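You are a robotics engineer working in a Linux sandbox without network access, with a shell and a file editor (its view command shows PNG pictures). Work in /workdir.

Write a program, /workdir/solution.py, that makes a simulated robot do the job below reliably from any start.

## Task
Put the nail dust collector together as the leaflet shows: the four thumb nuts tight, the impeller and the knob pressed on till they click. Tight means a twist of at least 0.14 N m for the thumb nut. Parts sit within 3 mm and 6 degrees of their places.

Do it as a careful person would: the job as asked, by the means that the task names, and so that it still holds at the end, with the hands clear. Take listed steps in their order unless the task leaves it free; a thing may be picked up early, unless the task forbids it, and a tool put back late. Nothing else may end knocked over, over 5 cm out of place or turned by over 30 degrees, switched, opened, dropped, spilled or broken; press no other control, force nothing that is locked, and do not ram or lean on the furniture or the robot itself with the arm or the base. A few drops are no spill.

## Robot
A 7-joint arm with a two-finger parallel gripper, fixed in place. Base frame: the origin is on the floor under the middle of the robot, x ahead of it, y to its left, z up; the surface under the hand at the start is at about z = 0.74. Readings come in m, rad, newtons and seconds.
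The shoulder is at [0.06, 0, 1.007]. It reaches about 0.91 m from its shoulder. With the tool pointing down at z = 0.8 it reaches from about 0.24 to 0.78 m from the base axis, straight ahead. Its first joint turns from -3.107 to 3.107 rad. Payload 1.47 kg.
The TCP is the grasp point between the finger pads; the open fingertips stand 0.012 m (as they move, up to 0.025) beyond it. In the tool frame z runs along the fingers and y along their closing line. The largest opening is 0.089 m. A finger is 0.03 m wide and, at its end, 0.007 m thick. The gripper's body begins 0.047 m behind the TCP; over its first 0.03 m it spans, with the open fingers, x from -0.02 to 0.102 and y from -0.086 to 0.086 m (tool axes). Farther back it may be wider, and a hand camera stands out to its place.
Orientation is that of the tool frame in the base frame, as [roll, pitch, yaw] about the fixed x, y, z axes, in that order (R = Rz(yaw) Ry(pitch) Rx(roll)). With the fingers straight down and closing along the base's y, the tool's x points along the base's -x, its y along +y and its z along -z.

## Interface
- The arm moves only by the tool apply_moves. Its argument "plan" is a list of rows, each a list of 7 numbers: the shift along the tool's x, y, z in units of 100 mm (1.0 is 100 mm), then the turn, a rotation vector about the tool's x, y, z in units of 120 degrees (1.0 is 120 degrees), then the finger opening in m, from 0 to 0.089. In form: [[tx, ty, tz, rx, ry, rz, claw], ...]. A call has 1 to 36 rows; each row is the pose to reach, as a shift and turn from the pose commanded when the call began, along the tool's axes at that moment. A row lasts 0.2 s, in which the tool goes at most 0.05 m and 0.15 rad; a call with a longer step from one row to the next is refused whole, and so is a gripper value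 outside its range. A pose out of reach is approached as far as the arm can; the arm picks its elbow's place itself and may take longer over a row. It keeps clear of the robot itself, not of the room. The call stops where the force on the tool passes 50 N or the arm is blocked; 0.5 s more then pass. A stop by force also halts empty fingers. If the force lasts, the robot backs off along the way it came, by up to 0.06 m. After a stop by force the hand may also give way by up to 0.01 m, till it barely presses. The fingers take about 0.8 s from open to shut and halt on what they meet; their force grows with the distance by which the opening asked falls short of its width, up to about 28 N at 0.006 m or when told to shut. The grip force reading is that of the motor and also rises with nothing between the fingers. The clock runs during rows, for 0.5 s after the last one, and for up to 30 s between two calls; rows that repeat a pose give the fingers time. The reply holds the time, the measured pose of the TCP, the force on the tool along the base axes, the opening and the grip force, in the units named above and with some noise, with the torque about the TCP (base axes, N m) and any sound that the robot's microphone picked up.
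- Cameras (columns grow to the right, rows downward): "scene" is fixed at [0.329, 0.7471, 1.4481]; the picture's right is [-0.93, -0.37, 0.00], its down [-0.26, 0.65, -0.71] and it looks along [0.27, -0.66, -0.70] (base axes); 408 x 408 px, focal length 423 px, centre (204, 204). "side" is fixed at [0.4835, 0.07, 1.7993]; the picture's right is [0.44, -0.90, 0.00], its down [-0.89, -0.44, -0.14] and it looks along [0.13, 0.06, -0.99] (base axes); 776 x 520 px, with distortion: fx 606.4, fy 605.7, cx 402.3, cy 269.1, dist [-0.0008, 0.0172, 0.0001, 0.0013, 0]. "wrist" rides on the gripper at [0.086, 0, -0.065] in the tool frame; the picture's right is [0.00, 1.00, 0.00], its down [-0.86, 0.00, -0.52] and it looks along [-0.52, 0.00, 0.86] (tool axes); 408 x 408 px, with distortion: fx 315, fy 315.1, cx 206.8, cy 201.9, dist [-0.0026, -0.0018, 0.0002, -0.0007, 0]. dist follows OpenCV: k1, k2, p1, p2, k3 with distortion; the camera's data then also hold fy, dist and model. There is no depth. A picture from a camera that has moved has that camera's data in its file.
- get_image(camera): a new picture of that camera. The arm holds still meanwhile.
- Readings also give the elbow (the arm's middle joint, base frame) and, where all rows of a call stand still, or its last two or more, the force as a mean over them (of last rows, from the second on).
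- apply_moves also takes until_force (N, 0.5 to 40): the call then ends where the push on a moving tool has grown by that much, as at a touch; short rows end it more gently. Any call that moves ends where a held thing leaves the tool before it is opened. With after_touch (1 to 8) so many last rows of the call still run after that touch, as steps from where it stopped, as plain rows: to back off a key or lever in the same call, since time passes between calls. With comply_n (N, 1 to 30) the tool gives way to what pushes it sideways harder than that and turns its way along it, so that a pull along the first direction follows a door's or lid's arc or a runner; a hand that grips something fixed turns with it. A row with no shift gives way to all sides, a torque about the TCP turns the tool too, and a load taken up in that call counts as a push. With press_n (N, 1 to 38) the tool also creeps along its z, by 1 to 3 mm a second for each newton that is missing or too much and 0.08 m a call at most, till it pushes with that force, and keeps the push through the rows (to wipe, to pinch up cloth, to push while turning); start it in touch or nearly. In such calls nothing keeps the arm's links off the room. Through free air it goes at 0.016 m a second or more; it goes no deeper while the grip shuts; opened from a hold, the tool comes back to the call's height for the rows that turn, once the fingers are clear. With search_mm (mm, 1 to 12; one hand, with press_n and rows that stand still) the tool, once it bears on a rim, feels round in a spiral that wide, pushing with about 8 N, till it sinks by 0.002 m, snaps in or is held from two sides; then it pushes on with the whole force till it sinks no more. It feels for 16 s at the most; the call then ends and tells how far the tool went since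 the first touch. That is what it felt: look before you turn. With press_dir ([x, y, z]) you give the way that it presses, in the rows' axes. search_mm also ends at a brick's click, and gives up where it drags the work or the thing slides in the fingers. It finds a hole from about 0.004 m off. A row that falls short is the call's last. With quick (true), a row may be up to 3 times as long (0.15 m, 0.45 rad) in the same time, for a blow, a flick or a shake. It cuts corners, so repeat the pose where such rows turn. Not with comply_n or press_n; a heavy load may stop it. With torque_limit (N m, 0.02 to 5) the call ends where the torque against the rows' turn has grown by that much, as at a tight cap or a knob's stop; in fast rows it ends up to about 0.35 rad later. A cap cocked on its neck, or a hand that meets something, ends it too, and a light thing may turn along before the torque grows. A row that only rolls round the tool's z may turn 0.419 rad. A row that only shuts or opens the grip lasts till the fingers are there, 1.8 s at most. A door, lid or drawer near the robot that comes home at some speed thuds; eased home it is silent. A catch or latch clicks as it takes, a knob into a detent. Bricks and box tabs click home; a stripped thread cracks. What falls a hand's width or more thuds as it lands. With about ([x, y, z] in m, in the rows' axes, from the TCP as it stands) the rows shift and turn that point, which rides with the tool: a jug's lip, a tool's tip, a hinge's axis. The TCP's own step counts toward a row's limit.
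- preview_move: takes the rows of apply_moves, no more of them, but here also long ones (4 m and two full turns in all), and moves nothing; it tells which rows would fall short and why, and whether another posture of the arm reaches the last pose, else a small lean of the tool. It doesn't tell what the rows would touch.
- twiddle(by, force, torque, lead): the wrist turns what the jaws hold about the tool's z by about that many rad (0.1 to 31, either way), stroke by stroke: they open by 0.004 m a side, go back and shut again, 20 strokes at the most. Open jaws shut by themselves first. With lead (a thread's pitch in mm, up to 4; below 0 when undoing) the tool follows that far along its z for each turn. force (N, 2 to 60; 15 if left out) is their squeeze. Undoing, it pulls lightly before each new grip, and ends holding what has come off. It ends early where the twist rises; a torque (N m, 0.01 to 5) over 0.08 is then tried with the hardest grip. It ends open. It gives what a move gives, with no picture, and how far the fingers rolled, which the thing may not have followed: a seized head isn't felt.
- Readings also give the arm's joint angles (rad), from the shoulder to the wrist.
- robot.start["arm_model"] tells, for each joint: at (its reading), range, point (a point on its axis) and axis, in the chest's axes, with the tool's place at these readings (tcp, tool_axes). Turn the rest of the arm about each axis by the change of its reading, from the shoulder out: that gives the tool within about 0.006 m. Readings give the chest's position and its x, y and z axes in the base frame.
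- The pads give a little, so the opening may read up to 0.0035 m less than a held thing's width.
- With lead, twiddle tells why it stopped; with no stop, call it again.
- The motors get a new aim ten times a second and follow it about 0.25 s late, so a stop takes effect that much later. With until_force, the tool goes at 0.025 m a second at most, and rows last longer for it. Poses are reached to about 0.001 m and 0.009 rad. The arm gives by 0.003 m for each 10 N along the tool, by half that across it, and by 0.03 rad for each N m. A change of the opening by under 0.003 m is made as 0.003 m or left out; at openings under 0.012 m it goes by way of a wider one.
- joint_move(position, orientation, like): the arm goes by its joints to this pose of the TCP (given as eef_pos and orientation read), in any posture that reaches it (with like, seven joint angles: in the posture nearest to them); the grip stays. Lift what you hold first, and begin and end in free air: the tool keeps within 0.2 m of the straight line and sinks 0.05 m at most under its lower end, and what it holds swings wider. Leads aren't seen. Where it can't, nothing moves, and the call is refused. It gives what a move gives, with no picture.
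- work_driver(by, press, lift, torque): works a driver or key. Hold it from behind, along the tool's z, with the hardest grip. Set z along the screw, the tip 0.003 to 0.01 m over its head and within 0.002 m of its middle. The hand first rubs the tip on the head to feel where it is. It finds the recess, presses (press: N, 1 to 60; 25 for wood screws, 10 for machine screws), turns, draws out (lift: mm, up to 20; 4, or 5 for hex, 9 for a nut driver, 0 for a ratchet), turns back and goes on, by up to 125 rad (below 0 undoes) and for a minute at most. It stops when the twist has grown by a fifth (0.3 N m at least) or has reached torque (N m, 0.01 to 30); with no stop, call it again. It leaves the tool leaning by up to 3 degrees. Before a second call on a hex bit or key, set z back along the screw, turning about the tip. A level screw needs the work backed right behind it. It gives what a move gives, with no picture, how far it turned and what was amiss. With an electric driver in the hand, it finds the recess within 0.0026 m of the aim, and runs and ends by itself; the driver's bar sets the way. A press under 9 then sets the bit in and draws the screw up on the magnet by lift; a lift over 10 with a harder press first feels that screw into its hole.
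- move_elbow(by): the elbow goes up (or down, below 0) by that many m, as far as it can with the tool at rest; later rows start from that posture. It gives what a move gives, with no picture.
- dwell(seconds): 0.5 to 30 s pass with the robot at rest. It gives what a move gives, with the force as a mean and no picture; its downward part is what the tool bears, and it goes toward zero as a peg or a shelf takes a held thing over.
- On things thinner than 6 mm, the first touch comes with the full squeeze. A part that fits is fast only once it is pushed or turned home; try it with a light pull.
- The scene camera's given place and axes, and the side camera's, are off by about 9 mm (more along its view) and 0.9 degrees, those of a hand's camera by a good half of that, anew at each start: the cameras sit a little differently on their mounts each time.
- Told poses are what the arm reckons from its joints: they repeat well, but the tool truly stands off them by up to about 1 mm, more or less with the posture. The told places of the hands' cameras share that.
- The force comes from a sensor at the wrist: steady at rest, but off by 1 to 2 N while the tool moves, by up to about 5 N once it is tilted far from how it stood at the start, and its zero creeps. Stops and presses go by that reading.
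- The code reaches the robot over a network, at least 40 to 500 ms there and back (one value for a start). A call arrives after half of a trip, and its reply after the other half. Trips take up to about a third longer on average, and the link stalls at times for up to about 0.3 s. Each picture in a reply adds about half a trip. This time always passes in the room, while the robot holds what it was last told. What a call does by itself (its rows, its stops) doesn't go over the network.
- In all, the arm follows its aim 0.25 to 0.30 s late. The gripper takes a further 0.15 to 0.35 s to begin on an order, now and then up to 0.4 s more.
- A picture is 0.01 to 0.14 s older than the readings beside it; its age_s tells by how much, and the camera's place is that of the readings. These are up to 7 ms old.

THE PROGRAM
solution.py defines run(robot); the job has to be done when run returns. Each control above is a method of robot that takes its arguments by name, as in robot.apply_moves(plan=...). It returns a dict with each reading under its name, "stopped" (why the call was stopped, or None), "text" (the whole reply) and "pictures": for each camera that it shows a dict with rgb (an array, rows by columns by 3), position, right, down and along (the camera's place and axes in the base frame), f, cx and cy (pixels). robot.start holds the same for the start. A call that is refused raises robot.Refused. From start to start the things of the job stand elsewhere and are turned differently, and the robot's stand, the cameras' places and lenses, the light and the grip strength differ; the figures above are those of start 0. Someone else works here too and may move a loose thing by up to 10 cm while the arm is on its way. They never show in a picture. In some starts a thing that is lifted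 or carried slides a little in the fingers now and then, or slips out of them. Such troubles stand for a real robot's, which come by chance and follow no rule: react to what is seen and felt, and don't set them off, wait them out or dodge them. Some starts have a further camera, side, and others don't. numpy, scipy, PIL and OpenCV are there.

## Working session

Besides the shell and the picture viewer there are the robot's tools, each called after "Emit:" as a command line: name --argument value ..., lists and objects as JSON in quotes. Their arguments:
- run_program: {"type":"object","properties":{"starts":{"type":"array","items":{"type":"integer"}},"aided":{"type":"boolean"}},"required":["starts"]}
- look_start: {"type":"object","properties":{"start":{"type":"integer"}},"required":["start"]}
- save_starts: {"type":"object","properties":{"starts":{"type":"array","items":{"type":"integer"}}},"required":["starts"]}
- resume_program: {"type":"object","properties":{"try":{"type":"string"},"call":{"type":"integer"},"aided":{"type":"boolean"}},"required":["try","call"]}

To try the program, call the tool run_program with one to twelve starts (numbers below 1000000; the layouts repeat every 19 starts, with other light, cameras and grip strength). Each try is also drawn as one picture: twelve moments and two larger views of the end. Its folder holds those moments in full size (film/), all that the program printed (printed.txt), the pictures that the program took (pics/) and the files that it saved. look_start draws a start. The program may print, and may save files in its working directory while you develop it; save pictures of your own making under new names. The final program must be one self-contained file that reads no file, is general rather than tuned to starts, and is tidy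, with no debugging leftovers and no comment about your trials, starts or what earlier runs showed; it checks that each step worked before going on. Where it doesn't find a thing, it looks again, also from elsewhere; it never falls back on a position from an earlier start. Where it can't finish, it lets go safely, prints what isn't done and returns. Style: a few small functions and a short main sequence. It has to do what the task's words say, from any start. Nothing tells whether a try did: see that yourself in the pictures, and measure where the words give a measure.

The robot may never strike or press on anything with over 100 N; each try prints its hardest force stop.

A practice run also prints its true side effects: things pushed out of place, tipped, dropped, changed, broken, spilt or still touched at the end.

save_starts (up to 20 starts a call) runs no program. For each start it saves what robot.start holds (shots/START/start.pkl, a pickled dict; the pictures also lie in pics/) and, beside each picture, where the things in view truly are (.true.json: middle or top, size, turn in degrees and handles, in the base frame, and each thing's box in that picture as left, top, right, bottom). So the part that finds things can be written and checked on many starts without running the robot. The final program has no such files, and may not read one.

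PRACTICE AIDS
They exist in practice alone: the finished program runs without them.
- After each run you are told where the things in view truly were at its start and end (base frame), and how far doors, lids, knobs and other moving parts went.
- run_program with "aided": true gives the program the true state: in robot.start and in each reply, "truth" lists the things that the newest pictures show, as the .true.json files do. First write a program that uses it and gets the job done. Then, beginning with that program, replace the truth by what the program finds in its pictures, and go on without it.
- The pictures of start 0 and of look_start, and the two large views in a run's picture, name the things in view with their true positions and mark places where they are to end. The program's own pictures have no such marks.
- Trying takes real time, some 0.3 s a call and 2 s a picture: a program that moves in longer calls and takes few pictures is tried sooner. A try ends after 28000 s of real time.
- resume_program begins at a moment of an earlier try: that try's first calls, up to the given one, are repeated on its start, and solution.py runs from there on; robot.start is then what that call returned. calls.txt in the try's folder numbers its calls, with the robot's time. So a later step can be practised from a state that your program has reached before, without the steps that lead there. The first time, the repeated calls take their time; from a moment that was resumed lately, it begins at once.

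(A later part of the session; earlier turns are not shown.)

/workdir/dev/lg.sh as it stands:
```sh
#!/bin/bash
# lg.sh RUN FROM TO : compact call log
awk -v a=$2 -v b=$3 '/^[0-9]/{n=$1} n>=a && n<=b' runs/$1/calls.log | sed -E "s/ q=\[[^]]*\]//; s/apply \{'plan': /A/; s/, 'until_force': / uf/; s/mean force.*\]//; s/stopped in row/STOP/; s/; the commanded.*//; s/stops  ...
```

Emit:
run_program --starts '[1,4,6,7,8,11,12,13,15,16,17,18]' --aided true

```text
start 1: the program ran to its end; ended at 961 s after 300 calls; force stops 0; side effects: none; picture: runs/024_start1/film.png
truly, at the start (base frame, m): damper sleeve middle [0.45, 0.386, 0.754], turned 121.0 degrees; damper sleeve middle [0.488, 0.342, 0.754], turned -90.0 degrees; damper sleeve middle [0.488, 0.297, 0.754], turned -90.0 degrees; damper sleeve middle [0.488, 0.252, 0.754], turned -90.0 degrees; fan frame middle [0.435, 0.6, 0.76], turned -95.0 degrees; collector cover middle [0.626, 0.62, 0.799], turned -7.0 degrees; pleated filter middle [0.681, 0.069, 0.758], turned 109.0 degrees; intake grille middle [0.472, 0.055, 0.758], turned -111.0 degrees; thumb nut middle [0.542, 0.461, 0.754], turned 160.0 degrees; thumb nut middle [0.551, 0.163, 0.754], turned 156.0 degrees; thumb nut middle [0.446, 0.343, 0.754], turned -154.0 degrees; thumb nut middle [0.591, 0.46, 0.754], turned 67.0 degrees; impeller middle [0.443, 0.457, 0.761], turned -90.0 degrees; speed knob middle [0.458, 0.187, 0.756], turned -90.0 degrees; collector work board middle [0.553, 0.302, 0.744], turned -90.0 degrees; collector base middle [0.618, 0.302, 0.782], turned -90.0 degrees
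truly, at the end (base frame, m): damper sleeve middle [0.576, 0.361, 0.774], turned 76.0 degrees; damper sleeve middle [0.659, 0.361, 0.774], turned -77.0 degrees; damper sleeve middle [0.576, 0.28, 0.774], turned -45.0 degrees; damper sleeve middle [0.659, 0.279, 0.774], turned -71.0 degrees; fan frame middle [0.618, 0.32, 0.792], turned 0.0 degrees; collector cover middle [0.626, 0.62, 0.799], turned -7.0 degrees; pleated filter middle [0.681, 0.069, 0.758], turned 109.0 degrees; intake grille middle [0.472, 0.055, 0.758], turned -111.0 degrees; thumb nut middle [0.542, 0.462, 0.754], turned 159.0 degrees; thumb nut middle [0.551, 0.163, 0.754], turned 156.0 degrees; thumb nut middle [0.446, 0.343, 0.754], turned -154.0 degrees; thumb nut middle [0.591, 0.46, 0.754], turned 67.0 degrees; impeller middle [0.606, 0.33, 0.812], turned -114.0 degrees; speed knob middle [0.458, 0.187, 0.756], turned -90.0 degrees; collector work board middle [0.553, 0.302, 0.744], turned -90.0 degrees; collector base middle [0.618, 0.302, 0.782], turned -90.0 degrees
r@15 0@29 1@44 2@63 3@77 Setback: the arm was stopped: DEV DROP.
Setback: the arm was stopped: DEV DROP.
Setback: the arm was stopped: DEV DROP.
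4@194 Setback: the arm was stopped: DEV DROP.
Setback: the impeller is out of reach.
Setback: the impeller is out of reach.
Setback: the impeller is out of reach.
Setback: the impeller is out of reach.
Setback: the impeller is out of reach.
Setback: the impeller is out of reach.
Setback: the impeller is out of reach.
Setback: the impeller is out of reach.
FAILED 9
end call 300 real 1977

start 4: the program ran to its end; ended at 1148 s after 343 calls; force stops 0; side effects: none; picture: runs/024_start4/film.png
truly, at the start (base frame, m): damper sleeve middle [0.538, 0.237, 0.754], turned -90.0 degrees; damper sleeve middle [0.538, 0.192, 0.754], turned -90.0 degrees; damper sleeve middle [0.549, 0.063, 0.754], turned -134.0 degrees; damper sleeve middle [0.538, 0.102, 0.754], turned -90.0 degrees; fan frame middle [0.48, 0.475, 0.76], turned 73.0 degrees; collector cover middle [0.678, 0.387, 0.799], turned -90.0 degrees; pleated filter middle [0.688, -0.083, 0.758], turned -90.0 degrees; intake grille middle [0.518, -0.068, 0.758], turned 6.0 degrees; thumb nut middle [0.561, 0.317, 0.754], turned -35.0 degrees; thumb nut middle [0.483, 0.192, 0.754], turned -90.0 degrees; thumb nut middle [0.483, 0.147, 0.754], turned -90.0 degrees; thumb nut middle [0.483, 0.102, 0.754], turned -90.0 degrees; impeller middle [0.493, 0.307, 0.761], turned -90.0 degrees; speed knob middle [0.508, 0.037, 0.756], turned -90.0 degrees; collector work board middle [0.603, 0.152, 0.744], turned -90.0 degrees; collector base middle [0.668, 0.152, 0.782], turned -90.0 degrees
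truly, at the end (base frame, m): damper sleeve middle [0.627, 0.212, 0.774], turned -75.0 degrees; damper sleeve middle [0.71, 0.212, 0.774], turned -87.0 degrees; damper sleeve middle [0.709, 0.129, 0.774], turned -90.0 degrees; damper sleeve middle [0.627, 0.129, 0.774], turned -150.0 degrees; fan frame middle [0.668, 0.171, 0.792], turned 90.0 degrees; collector cover middle [0.678, 0.387, 0.799], turned -90.0 degrees; pleated filter middle [0.688, -0.083, 0.758], turned -90.0 degrees; intake grille middle [0.518, -0.068, 0.758], turned 6.0 degrees; thumb nut middle [0.561, 0.317, 0.754], turned -35.0 degrees; thumb nut middle [0.483, 0.192, 0.754], turned -90.0 degrees; thumb nut middle [0.483, 0.147, 0.754], turned -90.0 degrees; thumb nut middle [0.483, 0.102, 0.754], turned -90.0 degrees; impeller middle [0.571, 0.255, 0.769], turned -107.0 degrees; speed knob middle [0.508, 0.037, 0.756], turned -90.0 degrees; collector work board middle [0.603, 0.152, 0.744], turned -90.0 degrees; collector base middle [0.668, 0.152, 0.782], turned -90.0 degrees
r@15 0@29 1@43 2@62 3@76 Setback: the arm was stopped: DEV DROP.
Setback: the arm was stopped: DEV DROP.
Setback: no fan frame was found.
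Setback: the arm was stopped: DEV DROP.
4@275 Setback: the arm was stopped: DEV DROP.
Traceback (most recent call last):
  File "solution.py", line 1284, in carry_out
    goal = fetch(bench, step.kind, step.place(bench))
  File "solution.py", line 1494, in fetch
    if LOST[0] > 1: raise RuntimeError('lost')
                    ^^^^^^^^^^^^^^^^^^^^^^^^^^
RuntimeError: lost

end call 343 real 2290

start 6: the program ran to its end; ended at 862 s after 247 calls; force stops 0; side effects: none; picture: runs/024_start6/film.png
truly, at the start (base frame, m): damper sleeve middle [0.566, 0.243, 0.754], turned 24.0 degrees; damper sleeve middle [0.588, 0.192, 0.754], turned -90.0 degrees; damper sleeve middle [0.588, 0.147, 0.754], turned -90.0 degrees; damper sleeve middle [0.588, 0.102, 0.754], turned -90.0 degrees; fan frame middle [0.557, 0.498, 0.76], turned -8.0 degrees; collector cover middle [0.709, 0.424, 0.799], turned 92.0 degrees; pleated filter middle [0.76, -0.125, 0.758], turned 89.0 degrees; intake grille middle [0.547, -0.096, 0.758], turned 9.0 degrees; thumb nut middle [0.528, 0.198, 0.754], turned -94.0 degrees; thumb nut middle [0.735, 0.011, 0.754], turned -120.0 degrees; thumb nut middle [0.71, 0.282, 0.754], turned 114.0 degrees; thumb nut middle [0.645, 0.003, 0.754], turned 86.0 degrees; impeller middle [0.556, 0.319, 0.761], turned 17.0 degrees; speed knob middle [0.545, 0.099, 0.756], turned 72.0 degrees
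truly, at the end (base frame, m): damper sleeve middle [0.677, 0.211, 0.774], turned 11.0 degrees; damper sleeve middle [0.759, 0.211, 0.774], turned -16.0 degrees; damper sleeve middle [0.677, 0.129, 0.774], turned -150.0 degrees; damper sleeve middle [0.759, 0.129, 0.774], turned -75.0 degrees; fan frame middle [0.691, 0.244, 0.786], turned -58.0 degrees; collector cover middle [0.709, 0.424, 0.799], turned 92.0 degrees; pleated filter middle [0.76, -0.125, 0.758], turned 89.0 degrees; intake grille middle [0.547, -0.096, 0.758], turned 9.0 degrees; thumb nut middle [0.528, 0.198, 0.754], turned -94.0 degrees; thumb nut middle [0.735, 0.011, 0.754], turned -120.0 degrees; thumb nut middle [0.71, 0.282, 0.754], turned 114.0 degrees; thumb nut middle [0.645, 0.003, 0.754], turned 86.0 degrees; impeller middle [0.556, 0.319, 0.761], turned 17.0 degrees; speed knob middle [0.545, 0.099, 0.756], turned 72.0 degrees; collector work board middle [0.653, 0.152, 0.744], turned -90.0 degrees; collector base middle [0.718, 0.152, 0.782], turned -90.0 degrees
r@15 0@29 1@43 2@57 3@71 Setback: the arm was stopped: DEV DROP.
Setback: the fan frame is out of reach.
Setback: the fan frame is out of reach.
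Setback: the fan frame is out of reach.
Setback: the fan frame is out of reach.
Setback: the fan frame is out of reach.
Setback: the fan frame is out of reach.
Setback: the fan frame is out of reach.
Setback: the fan frame is out of reach.
FAILED 4
end call 247 real 1626

start 7: the program ran to its end; ended at 620 s after 226 calls; force stops 0; side effects: none; picture: runs/024_start7/film.png
truly, at the start (base frame, m): damper sleeve middle [0.562, 0.227, 0.754], turned -89.0 degrees; damper sleeve middle [0.504, 0.17, 0.754], turned 52.0 degrees; damper sleeve middle [0.544, 0.161, 0.754], turned 46.0 degrees; damper sleeve middle [0.506, 0.227, 0.754], turned -29.0 degrees; fan frame middle [0.48, 0.422, 0.76], turned 172.0 degrees; collector cover middle [0.678, 0.387, 0.799], turned -90.0 degrees; pleated filter middle [0.688, -0.083, 0.758], turned -90.0 degrees; intake grille middle [0.487, -0.108, 0.758], turned 126.0 degrees; thumb nut middle [0.566, 0.321, 0.754], turned 153.0 degrees; thumb nut middle [0.624, 0.021, 0.754], turned -16.0 degrees; thumb nut middle [0.491, 0.07, 0.754], turned -16.0 degrees; thumb nut middle [0.562, 0.016, 0.754], turned -143.0 degrees; impeller middle [0.493, 0.307, 0.761], turned -90.0 degrees; speed knob middle [0.513, 0.012, 0.756], turned -69.0 degrees
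truly, at the end (base frame, m): damper sleeve middle [0.709, 0.212, 0.774], turned -75.0 degrees; damper sleeve middle [0.709, 0.129, 0.774], turned 83.0 degrees; damper sleeve middle [0.627, 0.129, 0.774], turned -13.0 degrees; damper sleeve middle [0.627, 0.211, 0.774], turned -30.0 degrees; fan frame middle [0.668, 0.171, 0.792], turned -180.0 degrees; collector cover middle [0.678, 0.388, 0.799], turned -90.0 degrees; pleated filter middle [0.688, -0.083, 0.758], turned -90.0 degrees; intake grille middle [0.487, -0.108, 0.758], turned 126.0 degrees; thumb nut middle [0.566, 0.321, 0.754], turned 153.0 degrees; thumb nut middle [0.624, 0.021, 0.754], turned -16.0 degrees; thumb nut middle [0.491, 0.07, 0.754], turned -16.0 degrees; thumb nut middle [0.562, 0.016, 0.754], turned -143.0 degrees; impeller middle [0.629, 0.273, 0.792], turned 132.0 degrees; speed knob middle [0.513, 0.012, 0.756], turned -69.0 degrees; collector base middle [0.668, 0.152, 0.782], turned -90.0 degrees; collector work board middle [0.603, 0.152, 0.744], turned -90.0 degrees
r@15 0@29 1@43 2@57 3@76 4@90 Setback: the arm was stopped: DEV DROP.
Setback: no impeller was found.
Traceback (most recent call last):
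  File "solution.py", line 1284, in carry_out
    goal = fetch(bench, step.kind, step.place(bench))
  File "solution.py", line 1494, in fetch
    if LOST[0] > 1: raise RuntimeError('lost')
                    ^^^^^^^^^^^^^^^^^^^^^^^^^^
RuntimeError: lost

end call 226 real 1180

start 8: the program ran to its end; ended at 824 s after 267 calls; force stops 0; side effects: none; picture: runs/024_start8/film.png
truly, at the start (base frame, m): damper sleeve middle [0.488, 0.287, 0.754], turned -90.0 degrees; damper sleeve middle [0.496, 0.121, 0.754], turned 104.0 degrees; damper sleeve middle [0.463, 0.177, 0.754], turned -123.0 degrees; damper sleeve middle [0.45, 0.14, 0.754], turned -122.0 degrees; fan frame middle [0.442, 0.547, 0.76], turned 163.0 degrees; collector cover middle [0.628, 0.437, 0.799], turned -90.0 degrees; pleated filter middle [0.681, -0.035, 0.758], turned 83.0 degrees; intake grille middle [0.427, -0.04, 0.758], turned 71.0 degrees; thumb nut middle [0.433, 0.287, 0.754], turned -90.0 degrees; thumb nut middle [0.453, 0.081, 0.754], turned -170.0 degrees; thumb nut middle [0.496, 0.077, 0.754], turned 106.0 degrees; thumb nut middle [0.435, 0.221, 0.754], turned -136.0 degrees; impeller middle [0.443, 0.357, 0.761], turned -90.0 degrees; speed knob middle [0.612, 0.074, 0.756], turned -4.0 degrees; collector work board middle [0.553, 0.202, 0.744], turned -90.0 degrees; collector base middle [0.618, 0.202, 0.782], turned -90.0 degrees
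truly, at the end (base frame, m): damper sleeve middle [0.658, 0.261, 0.774], turned -104.0 degrees; damper sleeve middle [0.576, 0.179, 0.774], turned 59.0 degrees; damper sleeve middle [0.658, 0.179, 0.774], turned -107.0 degrees; damper sleeve middle [0.576, 0.261, 0.774], turned -105.0 degrees; fan frame middle [0.618, 0.219, 0.792], turned 90.0 degrees; collector cover middle [0.584, 0.402, 0.799], turned -91.0 degrees; pleated filter middle [0.681, -0.035, 0.758], turned 83.0 degrees; intake grille middle [0.427, -0.04, 0.758], turned 71.0 degrees; thumb nut middle [0.433, 0.287, 0.754], turned -90.0 degrees; thumb nut middle [0.453, 0.081, 0.754], turned -170.0 degrees; thumb nut middle [0.496, 0.077, 0.754], turned 106.0 degrees; thumb nut middle [0.435, 0.221, 0.754], turned -136.0 degrees; impeller middle [0.514, 0.245, 0.763], turned 129.0 degrees; speed knob middle [0.612, 0.074, 0.756], turned -4.0 degrees; collector work board middle [0.553, 0.202, 0.744], turned -90.0 degrees; collector base middle [0.618, 0.202, 0.782], turned -90.0 degrees
r@15 Setback: the arm was stopped: stopped in row 16: the held thing left the tool; the commanded pose is now the measured one.
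0@50 1@64 2@85 3@99 4@113 Setback: the arm was stopped: DEV DROP.
Setback: no impeller was found.
Traceback (most recent call last):
  File "solution.py", line 1284, in carry_out
    goal = fetch(bench, step.kind, step.place(bench))
  File "solution.py", line 1494, in fetch
    if LOST[0] > 1: raise RuntimeError('lost')
                    ^^^^^^^^^^^^^^^^^^^^^^^^^^
RuntimeError: lost

end call 267 real 1589

start 11: the program ran to its end; ended at 1066 s after 349 calls; force stops 0; side effects: none; picture: runs/024_start11/film.png
truly, at the start (base frame, m): damper sleeve middle [0.488, 0.337, 0.754], turned -90.0 degrees; damper sleeve middle [0.478, 0.304, 0.754], turned 149.0 degrees; damper sleeve middle [0.488, 0.247, 0.754], turned -90.0 degrees; damper sleeve middle [0.497, 0.164, 0.754], turned -158.0 degrees; fan frame middle [0.456, 0.599, 0.76], turned -15.0 degrees; collector cover middle [0.633, 0.504, 0.799], turned -179.0 degrees; pleated filter middle [0.656, -0.004, 0.758], turned -10.0 degrees; intake grille middle [0.473, 0.017, 0.758], turned -90.0 degrees; thumb nut middle [0.453, 0.352, 0.754], turned 164.0 degrees; thumb nut middle [0.433, 0.292, 0.754], turned -90.0 degrees; thumb nut middle [0.433, 0.247, 0.754], turned -90.0 degrees; thumb nut middle [0.47, 0.117, 0.754], turned -69.0 degrees; impeller middle [0.456, 0.442, 0.761], turned 12.0 degrees; speed knob middle [0.447, 0.16, 0.756], turned 30.0 degrees; collector base middle [0.618, 0.252, 0.782], turned -90.0 degrees; collector work board middle [0.553, 0.252, 0.744], turned -90.0 degrees
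truly, at the end (base frame, m): damper sleeve middle [0.658, 0.311, 0.774], turned -150.0 degrees; damper sleeve middle [0.576, 0.311, 0.774], turned 149.0 degrees; damper sleeve middle [0.576, 0.229, 0.774], turned -30.0 degrees; damper sleeve middle [0.659, 0.23, 0.774], turned -98.0 degrees; fan frame middle [0.617, 0.271, 0.792], turned -90.0 degrees; collector cover middle [0.617, 0.253, 0.811], turned -90.0 degrees; pleated filter middle [0.618, 0.271, 0.834], turned 90.0 degrees; intake grille middle [0.541, 0.096, 0.764], turned -91.0 degrees; thumb nut middle [0.453, 0.353, 0.754], turned 164.0 degrees; thumb nut middle [0.433, 0.292, 0.754], turned -90.0 degrees; thumb nut middle [0.433, 0.247, 0.754], turned -90.0 degrees; thumb nut middle [0.47, 0.118, 0.754], turned -71.0 degrees; impeller middle [0.618, 0.27, 0.802], turned -33.0 degrees; speed knob middle [0.447, 0.16, 0.756], turned 30.0 degrees; collector work board middle [0.553, 0.252, 0.744], turned -90.0 degrees; collector base middle [0.618, 0.252, 0.782], turned -90.0 degrees
r@15 0@31 1@45 2@59 3@73 4@88 9@110 Setback: the arm was stopped: DEV DROP.
Setback: the arm was stopped: DEV DROP.
Setback: the arm was stopped: DEV DROP.
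10@231 Setback: the arm was stopped: DEV DROP.
Setback: the arm was stopped: DEV DROP.
Setback: the arm was stopped: DEV DROP.
11@327 Setback: the arm was stopped: DEV DROP.
12@347 end call 349 real 2265

start 12: the program ran to its end; ended at 1006 s after 313 calls; force stops 0; side effects: none; picture: runs/024_start12/film.png
truly, at the start (base frame, m): damper sleeve middle [0.496, 0.097, 0.754], turned 144.0 degrees; damper sleeve middle [0.517, 0.188, 0.754], turned -1.0 degrees; damper sleeve middle [0.481, 0.136, 0.754], turned -91.0 degrees; damper sleeve middle [0.488, 0.052, 0.754], turned -90.0 degrees; fan frame middle [0.458, 0.377, 0.76], turned -90.0 degrees; collector cover middle [0.649, 0.348, 0.799], turned -94.0 degrees; pleated filter middle [0.638, -0.133, 0.758], turned -90.0 degrees; intake grille middle [0.478, -0.153, 0.758], turned -97.0 degrees; thumb nut middle [0.433, 0.187, 0.754], turned -90.0 degrees; thumb nut middle [0.433, 0.142, 0.754], turned -90.0 degrees; thumb nut middle [0.528, -0.048, 0.754], turned -40.0 degrees; thumb nut middle [0.445, 0.045, 0.754], turned 174.0 degrees; impeller middle [0.443, 0.257, 0.761], turned -90.0 degrees; speed knob middle [0.581, -0.028, 0.756], turned -20.0 degrees; collector work board middle [0.553, 0.102, 0.744], turned -90.0 degrees; collector base middle [0.618, 0.102, 0.782], turned -90.0 degrees
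truly, at the end (base frame, m): damper sleeve middle [0.578, 0.08, 0.774], turned 86.0 degrees; damper sleeve middle [0.658, 0.161, 0.774], turned 14.0 degrees; damper sleeve middle [0.576, 0.161, 0.774], turned -90.0 degrees; damper sleeve middle [0.659, 0.08, 0.774], turned -45.0 degrees; fan frame middle [0.617, 0.12, 0.792], turned -90.0 degrees; collector cover middle [0.618, 0.112, 0.815], turned -90.0 degrees; pleated filter middle [0.638, -0.133, 0.758], turned -90.0 degrees; intake grille middle [0.478, -0.153, 0.758], turned -97.0 degrees; thumb nut middle [0.433, 0.187, 0.754], turned -90.0 degrees; thumb nut middle [0.433, 0.142, 0.754], turned -90.0 degrees; thumb nut middle [0.528, -0.048, 0.754], turned -40.0 degrees; thumb nut middle [0.445, 0.045, 0.754], turned 174.0 degrees; impeller middle [0.617, 0.119, 0.802], turned -105.0 degrees; speed knob middle [0.581, -0.028, 0.756], turned -20.0 degrees; collector work board middle [0.553, 0.102, 0.744], turned -90.0 degrees; collector base middle [0.618, 0.102, 0.782], turned -90.0 degrees
r@15 0@29 1@43 2@68 3@82 4@96 9@118 Setback: the arm was stopped: DEV DROP.
Setback: the arm was stopped: DEV DROP.
Setback: the base was not found.
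Setback: the base was not found.
Setback: the base was not found.
Setback: the base was not found.
Setback: the base was not found.
Setback: the base was not found.
Setback: the base was not found.
FAILED 10
end call 313 real 1982

start 13: the program ran to its end; ended at 870 s after 302 calls; force stops 0; side effects: none; picture: runs/024_start13/film.png
truly, at the start (base frame, m): damper sleeve middle [0.581, 0.113, 0.754], turned -94.0 degrees; damper sleeve middle [0.588, 0.192, 0.754], turned -90.0 degrees; damper sleeve middle [0.553, 0.199, 0.754], turned 162.0 degrees; damper sleeve middle [0.596, 0.078, 0.754], turned -141.0 degrees; fan frame middle [0.568, 0.435, 0.76], turned 116.0 degrees; collector cover middle [0.728, 0.387, 0.799], turned -90.0 degrees; pleated filter middle [0.738, -0.083, 0.758], turned -90.0 degrees; intake grille middle [0.573, -0.109, 0.758], turned -22.0 degrees; thumb nut middle [0.533, 0.237, 0.754], turned -90.0 degrees; thumb nut middle [0.628, 0.019, 0.754], turned 48.0 degrees; thumb nut middle [0.682, 0.031, 0.754], turned 83.0 degrees; thumb nut middle [0.539, 0.12, 0.754], turned -10.0 degrees; impeller middle [0.543, 0.307, 0.761], turned -90.0 degrees; speed knob middle [0.532, 0.012, 0.756], turned -34.0 degrees; collector work board middle [0.653, 0.152, 0.744], turned -90.0 degrees
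truly, at the end (base frame, m): damper sleeve middle [0.759, 0.128, 0.774], turned -78.0 degrees; damper sleeve middle [0.759, 0.211, 0.774], turned -29.0 degrees; damper sleeve middle [0.676, 0.211, 0.774], turned 149.0 degrees; damper sleeve middle [0.677, 0.129, 0.774], turned -156.0 degrees; fan frame middle [0.717, 0.17, 0.792], turned 90.0 degrees; collector cover middle [0.7, 0.151, 0.816], turned -91.0 degrees; pleated filter middle [0.738, -0.083, 0.758], turned -90.0 degrees; intake grille middle [0.573, -0.109, 0.758], turned -22.0 degrees; thumb nut middle [0.533, 0.237, 0.754], turned -90.0 degrees; thumb nut middle [0.628, 0.019, 0.754], turned 48.0 degrees; thumb nut middle [0.682, 0.031, 0.754], turned 83.0 degrees; thumb nut middle [0.539, 0.12, 0.754], turned -10.0 degrees; impeller middle [0.717, 0.17, 0.802], turned -119.0 degrees; speed knob middle [0.532, 0.012, 0.756], turned -34.0 degrees; collector work board middle [0.653, 0.152, 0.744], turned -90.0 degrees; collector base middle [0.718, 0.152, 0.782], turned -90.0 degrees
r@15 0@34 1@48 2@62 3@76 4@90 9@111 Setback: the arm was stopped: DEV DROP.
Setback: the base was not found.
Setback: the arm was stopped: DEV DROP.
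Setback: the base was not found.
Setback: the base was not found.
Setback: the base was not found.
Setback: the base was not found.
Setback: the base was not found.
Setback: the base was not found.
FAILED 10
end call 302 real 1696

start 15: the program ran to its end; ended at 1412 s after 435 calls; force stops 0; side effects: none; picture: runs/024_start15/film.png
truly, at the start (base frame, m): damper sleeve middle [0.588, 0.237, 0.754], turned -90.0 degrees; damper sleeve middle [0.588, 0.192, 0.754], turned -90.0 degrees; damper sleeve middle [0.588, 0.147, 0.754], turned -90.0 degrees; damper sleeve middle [0.588, 0.102, 0.754], turned -90.0 degrees; fan frame middle [0.538, 0.488, 0.76], turned 135.0 degrees; collector cover middle [0.724, 0.426, 0.799], turned 3.0 degrees; pleated filter middle [0.73, -0.059, 0.758], turned -2.0 degrees; intake grille middle [0.547, -0.069, 0.758], turned 114.0 degrees; thumb nut middle [0.67, 0.286, 0.754], turned 144.0 degrees; thumb nut middle [0.612, 0.291, 0.754], turned -146.0 degrees; thumb nut middle [0.548, 0.196, 0.754], turned 18.0 degrees; thumb nut middle [0.533, 0.102, 0.754], turned -90.0 degrees; impeller middle [0.543, 0.307, 0.761], turned -90.0 degrees; speed knob middle [0.553, 0.056, 0.756], turned 92.0 degrees; collector work board middle [0.653, 0.152, 0.744], turned -90.0 degrees; collector base middle [0.718, 0.152, 0.782], turned -90.0 degrees
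truly, at the end (base frame, m): damper sleeve middle [0.676, 0.211, 0.774], turned -105.0 degrees; damper sleeve middle [0.759, 0.211, 0.774], turned -30.0 degrees; damper sleeve middle [0.676, 0.129, 0.774], turned -150.0 degrees; damper sleeve middle [0.759, 0.129, 0.774], turned 16.0 degrees; fan frame middle [0.717, 0.17, 0.792], turned 90.0 degrees; collector cover middle [0.719, 0.153, 0.811], turned -90.0 degrees; pleated filter middle [0.719, 0.171, 0.834], turned 90.0 degrees; intake grille middle [0.679, 0.028, 0.808], turned 88.0 degrees; thumb nut middle [0.67, 0.286, 0.754], turned 144.0 degrees; thumb nut middle [0.612, 0.291, 0.754], turned -146.0 degrees; thumb nut middle [0.548, 0.196, 0.754], turned 18.0 degrees; thumb nut middle [0.533, 0.102, 0.754], turned -90.0 degrees; impeller middle [0.717, 0.17, 0.802], turned -149.0 degrees; speed knob middle [0.553, 0.056, 0.756], turned 92.0 degrees; collector work board middle [0.653, 0.152, 0.744], turned -90.0 degrees; collector base middle [0.718, 0.152, 0.782], turned -90.0 degrees
r@15 0@29 1@43 2@57 3@71 4@85 Setback: the impeller is not where it was.
9@131 10@145 Setback: the arm was stopped: DEV DROP.
Setback: the arm was stopped: DEV DROP.
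Setback: the arm was stopped: DEV DROP.
11@252 Setback: the arm was stopped: DEV DROP.
Setback: the grille was not gripped.
Setback: the grille was not gripped.
Setback: the arm was stopped: DEV DROP.
Setback: the arm was stopped: DEV DROP.
Setback: no grille was found.
12@433 end call 435 real 2841

start 16: the program ran to its end; ended at 857 s after 303 calls; force stops 0; side effects: none; picture: runs/024_start16/film.png
truly, at the start (base frame, m): damper sleeve middle [0.612, 0.189, 0.754], turned 125.0 degrees; damper sleeve middle [0.588, 0.142, 0.754], turned -90.0 degrees; damper sleeve middle [0.588, 0.097, 0.754], turned -90.0 degrees; damper sleeve middle [0.549, 0.062, 0.754], turned -121.0 degrees; fan frame middle [0.546, 0.44, 0.76], turned -61.0 degrees; collector cover middle [0.728, 0.337, 0.799], turned -90.0 degrees; pleated filter middle [0.738, -0.133, 0.758], turned -90.0 degrees; intake grille middle [0.535, -0.2, 0.758], turned -174.0 degrees; thumb nut middle [0.533, 0.187, 0.754], turned -90.0 degrees; thumb nut middle [0.533, 0.142, 0.754], turned -90.0 degrees; thumb nut middle [0.566, -0.056, 0.754], turned 48.0 degrees; thumb nut middle [0.594, -0.004, 0.754], turned -60.0 degrees; impeller middle [0.543, 0.257, 0.761], turned -90.0 degrees; speed knob middle [0.658, -0.04, 0.756], turned -125.0 degrees; collector work board middle [0.653, 0.102, 0.744], turned -90.0 degrees; collector base middle [0.718, 0.102, 0.782], turned -90.0 degrees
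truly, at the end (base frame, m): damper sleeve middle [0.759, 0.162, 0.774], turned 149.0 degrees; damper sleeve middle [0.759, 0.079, 0.774], turned -60.0 degrees; damper sleeve middle [0.677, 0.079, 0.774], turned -150.0 degrees; damper sleeve middle [0.677, 0.162, 0.774], turned -107.0 degrees; fan frame middle [0.717, 0.12, 0.792], turned -90.0 degrees; collector cover middle [0.718, 0.103, 0.811], turned -90.0 degrees; pleated filter middle [0.718, 0.122, 0.834], turned -90.0 degrees; intake grille middle [0.613, -0.165, 0.758], turned -90.0 degrees; thumb nut middle [0.533, 0.187, 0.754], turned -90.0 degrees; thumb nut middle [0.533, 0.142, 0.754], turned -90.0 degrees; thumb nut middle [0.562, -0.058, 0.754], turned 42.0 degrees; thumb nut middle [0.594, -0.004, 0.754], turned -60.0 degrees; impeller middle [0.717, 0.12, 0.802], turned -119.0 degrees; speed knob middle [0.658, -0.039, 0.756], turned -125.0 degrees; collector work board middle [0.653, 0.102, 0.744], turned -90.0 degrees; collector base middle [0.718, 0.102, 0.782], turned -90.0 degrees
r@15 0@29 1@43 2@65 3@79 4@93 9@115 10@129 Setback: the arm was stopped: DEV DROP.
Setback: the arm was stopped: DEV DROP.
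11@194 Setback: the arm was stopped: DEV DROP.
Setback: the arm was stopped: DEV DROP.
Setback: the arm was stopped: DEV DROP.
12@301 end call 303 real 1847

start 17: the program ran to its end; ended at 863 s after 291 calls; force stops 0; side effects: none; picture: runs/024_start17/film.png
truly, at the start (base frame, m): damper sleeve middle [0.588, 0.237, 0.754], turned -90.0 degrees; damper sleeve middle [0.568, 0.202, 0.754], turned -114.0 degrees; damper sleeve middle [0.584, 0.133, 0.754], turned 75.0 degrees; damper sleeve middle [0.589, 0.071, 0.754], turned 15.0 degrees; fan frame middle [0.565, 0.484, 0.76], turned -173.0 degrees; collector cover middle [0.728, 0.387, 0.799], turned -90.0 degrees; pleated filter middle [0.698, -0.092, 0.758], turned -93.0 degrees; intake grille middle [0.53, -0.12, 0.758], turned -107.0 degrees; thumb nut middle [0.533, 0.237, 0.754], turned -90.0 degrees; thumb nut middle [0.65, 0.008, 0.754], turned -166.0 degrees; thumb nut middle [0.533, 0.147, 0.754], turned -90.0 degrees; thumb nut middle [0.533, 0.102, 0.754], turned -90.0 degrees; impeller middle [0.543, 0.307, 0.761], turned -90.0 degrees; speed knob middle [0.59, 0.0, 0.756], turned -97.0 degrees
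truly, at the end (base frame, m): damper sleeve middle [0.759, 0.212, 0.774], turned -165.0 degrees; damper sleeve middle [0.677, 0.212, 0.774], turned -116.0 degrees; damper sleeve middle [0.677, 0.13, 0.774], turned 15.0 degrees; damper sleeve middle [0.759, 0.13, 0.774], turned 111.0 degrees; fan frame middle [0.718, 0.171, 0.792], turned 180.0 degrees; collector cover middle [0.718, 0.153, 0.811], turned -90.0 degrees; pleated filter middle [0.718, 0.171, 0.834], turned -90.0 degrees; intake grille middle [0.718, 0.171, 0.854], turned -90.0 degrees; thumb nut middle [0.533, 0.237, 0.754], turned -90.0 degrees; thumb nut middle [0.649, 0.005, 0.754], turned -158.0 degrees; thumb nut middle [0.533, 0.147, 0.754], turned -90.0 degrees; thumb nut middle [0.533, 0.102, 0.754], turned -90.0 degrees; impeller middle [0.718, 0.171, 0.802], turned -120.0 degrees; speed knob middle [0.59, 0.0, 0.756], turned -97.0 degrees; collector work board middle [0.653, 0.152, 0.744], turned -90.0 degrees; collector base middle [0.718, 0.152, 0.782], turned -90.0 degrees
r@15 0@30 1@44 2@82 3@96 4@110 9@132 10@148 11@162 Setback: the arm was stopped: DEV DROP.
Setback: the arm was stopped: DEV DROP.
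Setback: the arm was stopped: DEV DROP.
12@289 end call 291 real 2050

start 18: the program ran to its end; ended at 244 s after 70 calls; force stops 0; side effects: none; picture: runs/024_start18/film.png
truly, at the start (base frame, m): damper sleeve middle [0.517, 0.388, 0.754], turned 93.0 degrees; damper sleeve middle [0.468, 0.367, 0.754], turned 20.0 degrees; damper sleeve middle [0.488, 0.297, 0.754], turned -90.0 degrees; damper sleeve middle [0.488, 0.252, 0.754], turned -90.0 degrees; fan frame middle [0.459, 0.649, 0.76], turned -75.0 degrees; collector cover middle [0.628, 0.537, 0.799], turned -90.0 degrees; pleated filter middle [0.638, 0.067, 0.758], turned -90.0 degrees; intake grille middle [0.473, 0.067, 0.758], turned -90.0 degrees; thumb nut middle [0.433, 0.387, 0.754], turned -90.0 degrees; thumb nut middle [0.433, 0.342, 0.754], turned -90.0 degrees; thumb nut middle [0.592, 0.172, 0.754], turned -168.0 degrees; thumb nut middle [0.441, 0.218, 0.754], turned -149.0 degrees; impeller middle [0.443, 0.457, 0.761], turned -90.0 degrees; speed knob middle [0.493, 0.161, 0.756], turned 42.0 degrees
truly, at the end (base frame, m): damper sleeve middle [0.513, 0.279, 0.782], turned 10.0 degrees; damper sleeve middle [0.496, 0.231, 0.754], turned 19.0 degrees; damper sleeve middle [0.557, 0.265, 0.754], turned -70.0 degrees; damper sleeve middle [0.497, 0.21, 0.754], turned -87.0 degrees; fan frame middle [0.459, 0.648, 0.76], turned -75.0 degrees; collector cover middle [0.618, 0.587, 0.799], turned -104.0 degrees; pleated filter middle [0.638, 0.066, 0.758], turned -90.0 degrees; intake grille middle [0.473, 0.034, 0.758], turned -87.0 degrees; thumb nut middle [0.412, 0.45, 0.754], turned -165.0 degrees; thumb nut middle [0.433, 0.44, 0.757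], turned -156.0 degrees; thumb nut middle [0.592, 0.171, 0.754], turned -168.0 degrees; thumb nut middle [0.404, 0.17, 0.754], turned 115.0 degrees; impeller middle [0.454, 0.482, 0.761], turned -140.0 degrees; speed knob middle [0.492, 0.107, 0.76], turned 88.0 degrees; collector base middle [0.457, 0.323, 0.786], turned 176.0 degrees; collector work board middle [0.553, 0.3, 0.744], turned -90.0 degrees
r@15 Setback: the sleeve has shifted in the fingers.
Setback: something is in the hand's way.
Setback: something is in the hand's way.
Setback: something is in the hand's way.
Setback: a place was out of reach.
Setback: something is in the hand's way.
Setback: something is in the hand's way.
Setback: something is in the hand's way.
Setback: something is in the hand's way.
FAILED 0
Setback: something is in the hand's way.
Setback: something is in the hand's way.
Setback: the arm was stopped: stopped in row 19: the held thing left the tool; the commanded pose is now the measured one.
end call 70 real 947
```

```bash
cd /workdir; dev/lg.sh 024_start18 15 42 190
```

```text
15 PIC 6
== r call 15 t=42.1 real=136
16 A23 t=66.1 p=[0.5185,0.3878,0.892] o=[-3.141,-0.003,-0.002] F=[0.1,0.2,-0.1] w=0.0888 
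17 PIC 7
   fit#7 sleev 0.96 d=[-0.5,0.2,0.0] r=[0.0,0.0,0.0] at=[0.5163,0.386,0.7528] truth[0.517,0.388,0.754] y93.0 t0
18 A1 t=68.7 p=[0.5185,0.3876,0.8921] o=[-3.141,-0.005,-0.003] F=[0.0,0.2,0.1] w=0.0247 
19 A28 uf5 t=75.3 p=[0.517,0.3872,0.7733] o=[3.136,0.002,-0.003] F=[0.0,0.0,0.1] w=0.0247 
20 A1 t=76.9 p=[0.5169,0.3874,0.7734] o=[3.136,0.002,-0.003] F=[0.1,0.0,0.2] w=0.0144 
21 A3 uf7 t=78.5 p=[0.5169,0.3872,0.7859] o=[3.136,0.002,-0.003] F=[0.0,0.3,-0.1] w=0.0144 
22 A16 t=82.6 p=[0.6592,0.3613,0.8911] o=[-3.136,0.002,0.524] F=[0.0,0.3,0.1] w=0.0144 
23 PIC 8
   fit#8 sleev 0.85 d=[-0.9,0.1,0.7] r=[0.0,0.0,0.0] at=[0.6586,0.3592,0.8713] truth[0.659,0.361,0.872] y122.0 t1
   fit#8 sleev 0.85 d=[-0.2,0.0,1.5] r=[0.0,0.0,0.0] at=[0.6592,0.3595,0.8721] truth[0.659,0.361,0.872] y122.0 t1
   fit#8 sleev 0.85 d=[-0.2,0.0,1.5] r=[0.0,0.0,0.0] at=[0.6592,0.3595,0.8721] truth[0.659,0.361,0.872] y122.0 t1
   fit#8 base 0.84 d=[-0.4,-0.2,-0.0] r=[0.0,0.0,-0.1] at=[0.6172,0.2996,0.781] truth[0.618,0.302,0.782] y-90.0 t0
   fit#8 base 0.84 d=[-0.4,-0.2,-0.0] r=[0.0,0.0,-0.1] at=[0.6172,0.2996,0.781] truth[0.618,0.302,0.782] y-90.0 t0
24 A10 uf5 t=86.5 p=[0.6589,0.3607,0.8515] o=[-3.136,0.004,0.522] F=[0.0,0.3,0.0] w=0.0144 
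25 PIC 9
   fit#9 sleev 0.85 d=[0.2,0.2,-0.4] r=[0.0,-0.0,-0.0] at=[0.6583,0.3589,0.8314] truth[0.658,0.361,0.832] y122.0 t1
   fit#9 sleev 0.87 d=[-0.1,0.2,-0.7] r=[0.0,-0.0,-0.0] at=[0.658,0.3588,0.8311] truth[0.658,0.361,0.832] y122.0 t1
   fit#9 sleev 0.87 d=[-0.1,0.2,-0.7] r=[0.0,-0.0,-0.0] at=[0.658,0.3588,0.8311] truth[0.658,0.361,0.832] y122.0 t1
   fit#9 base 0.90 d=[0.1,0.1,-0.0] r=[0.0,0.0,-0.0] at=[0.6173,0.2998,0.781] truth[0.618,0.302,0.782] y-90.0 t0
   fit#9 base 0.88 d=[0.1,0.1,-0.0] r=[0.0,0.0,-0.0] at=[0.6173,0.2998,0.781] truth[0.618,0.302,0.782] y-90.0 t0
26 A36 uf3 t=93.8 p=[0.6589,0.3611,0.8067] o=[-3.136,0.002,0.522] F=[-0.1,0.2,0.4] w=0.0055 STOP 25: the held thing left the tool
27 A12 uf5 t=95.5 p=[0.6589,0.3611,0.8067] o=[-3.138,0.002,0.522] F=[0.3,0.3,0.4] w=0.0055 STOP 4
28 A12 uf8 t=97.4 p=[0.6589,0.3611,0.8067] o=[-3.138,0.002,0.522] F=[0.4,0.4,0.5] w=0.0055 STOP 5
29 PIC 10
   fit#10 sleev 0.00 d=[0.0,0.0,0.0] r=[0.0,0.0,0.0] at=[0.6583,0.3593,0.7866] truth[0.659,0.361,0.774] y121.0 t0
   fit#10 sleev 0.00 d=[0.0,0.0,0.0] r=[0.0,0.0,0.0] at=[0.6583,0.3593,0.7866] truth[0.659,0.361,0.774] y121.0 t0
   fit#10 sleev 0.00 d=[0.0,0.0,0.0] r=[0.0,0.0,0.0] at=[0.6583,0.3593,0.7866] truth[0.659,0.361,0.774] y121.0 t0
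>> Setback: the sleeve has shifted in the fingers.
30 A3 t=99.6 p=[0.6589,0.3611,0.8067] o=[-3.138,0.002,0.522] F=[0.1,0.3,0.1] w=0.0055 
31 A23 t=108.0 p=[0.4145,0.5328,0.8916] o=[-3.142,0.002,1.047] F=[1.1,-0.1,-9.3] w=0.0055 
32 A19 uf5 t=109.5 p=[0.4135,0.5321,0.8885] o=[-3.14,0.003,1.047] F=[0.6,-0.5,-10.1] w=0.0055 STOP 3
>> Setback: something is in the hand's way.
33 A3 t=111.0 p=[0.4144,0.5324,0.8895] o=[-3.14,0.002,1.047] F=[0.8,-0.2,-9.6] w=0.0055 
34 A29 t=120.2 p=[0.6668,0.157,0.8931] o=[3.14,0.002,0.005] F=[-1.5,1.5,-9.4] w=0.0055 
35 A20 uf5 t=122.3 p=[0.668,0.1557,0.8765] o=[3.14,-0.002,0.003] F=[-0.5,0.6,-8.4] w=0.0055 STOP 6
>> Setback: something is in the hand's way.
36 A3 t=123.9 p=[0.668,0.1558,0.8775] o=[3.138,-0.005,0.004] F=[1.0,-0.5,-7.5] w=0.0055 
37 A5 t=128.0 p=[0.6412,0.1556,0.8937] o=[3.14,-0.003,-0.005] F=[2.4,-1.5,-6.4] w=0.0055 
38 A19 uf5 t=131.1 p=[0.6398,0.1575,0.8479] o=[3.129,0.005,-0.007] F=[-1.1,0.3,-8.8] w=0.0055 STOP 11
>> Setback: something is in the hand's way.
39 A3 t=132.7 p=[0.6406,0.1577,0.8499] o=[3.133,0.001,-0.003] F=[-0.3,1.1,-7.6] w=0.0055 
40 A30 t=142.3 p=[0.4146,0.5304,0.8985] o=[-3.131,-0.002,0.527] F=[1.4,1.2,-8.5] w=0.0055 
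>> Setback: a place was out of reach.
41 A3 t=143.8 p=[0.4148,0.5301,0.8984] o=[-3.131,0.0,0.525] F=[1.4,1.6,-7.7] w=0.0055 
42 A3 t=148.0 p=[0.4156,0.532,0.8923] o=[-3.135,0.002,0.526] F=[0.7,1.4,-7.6] w=0.0055 
```

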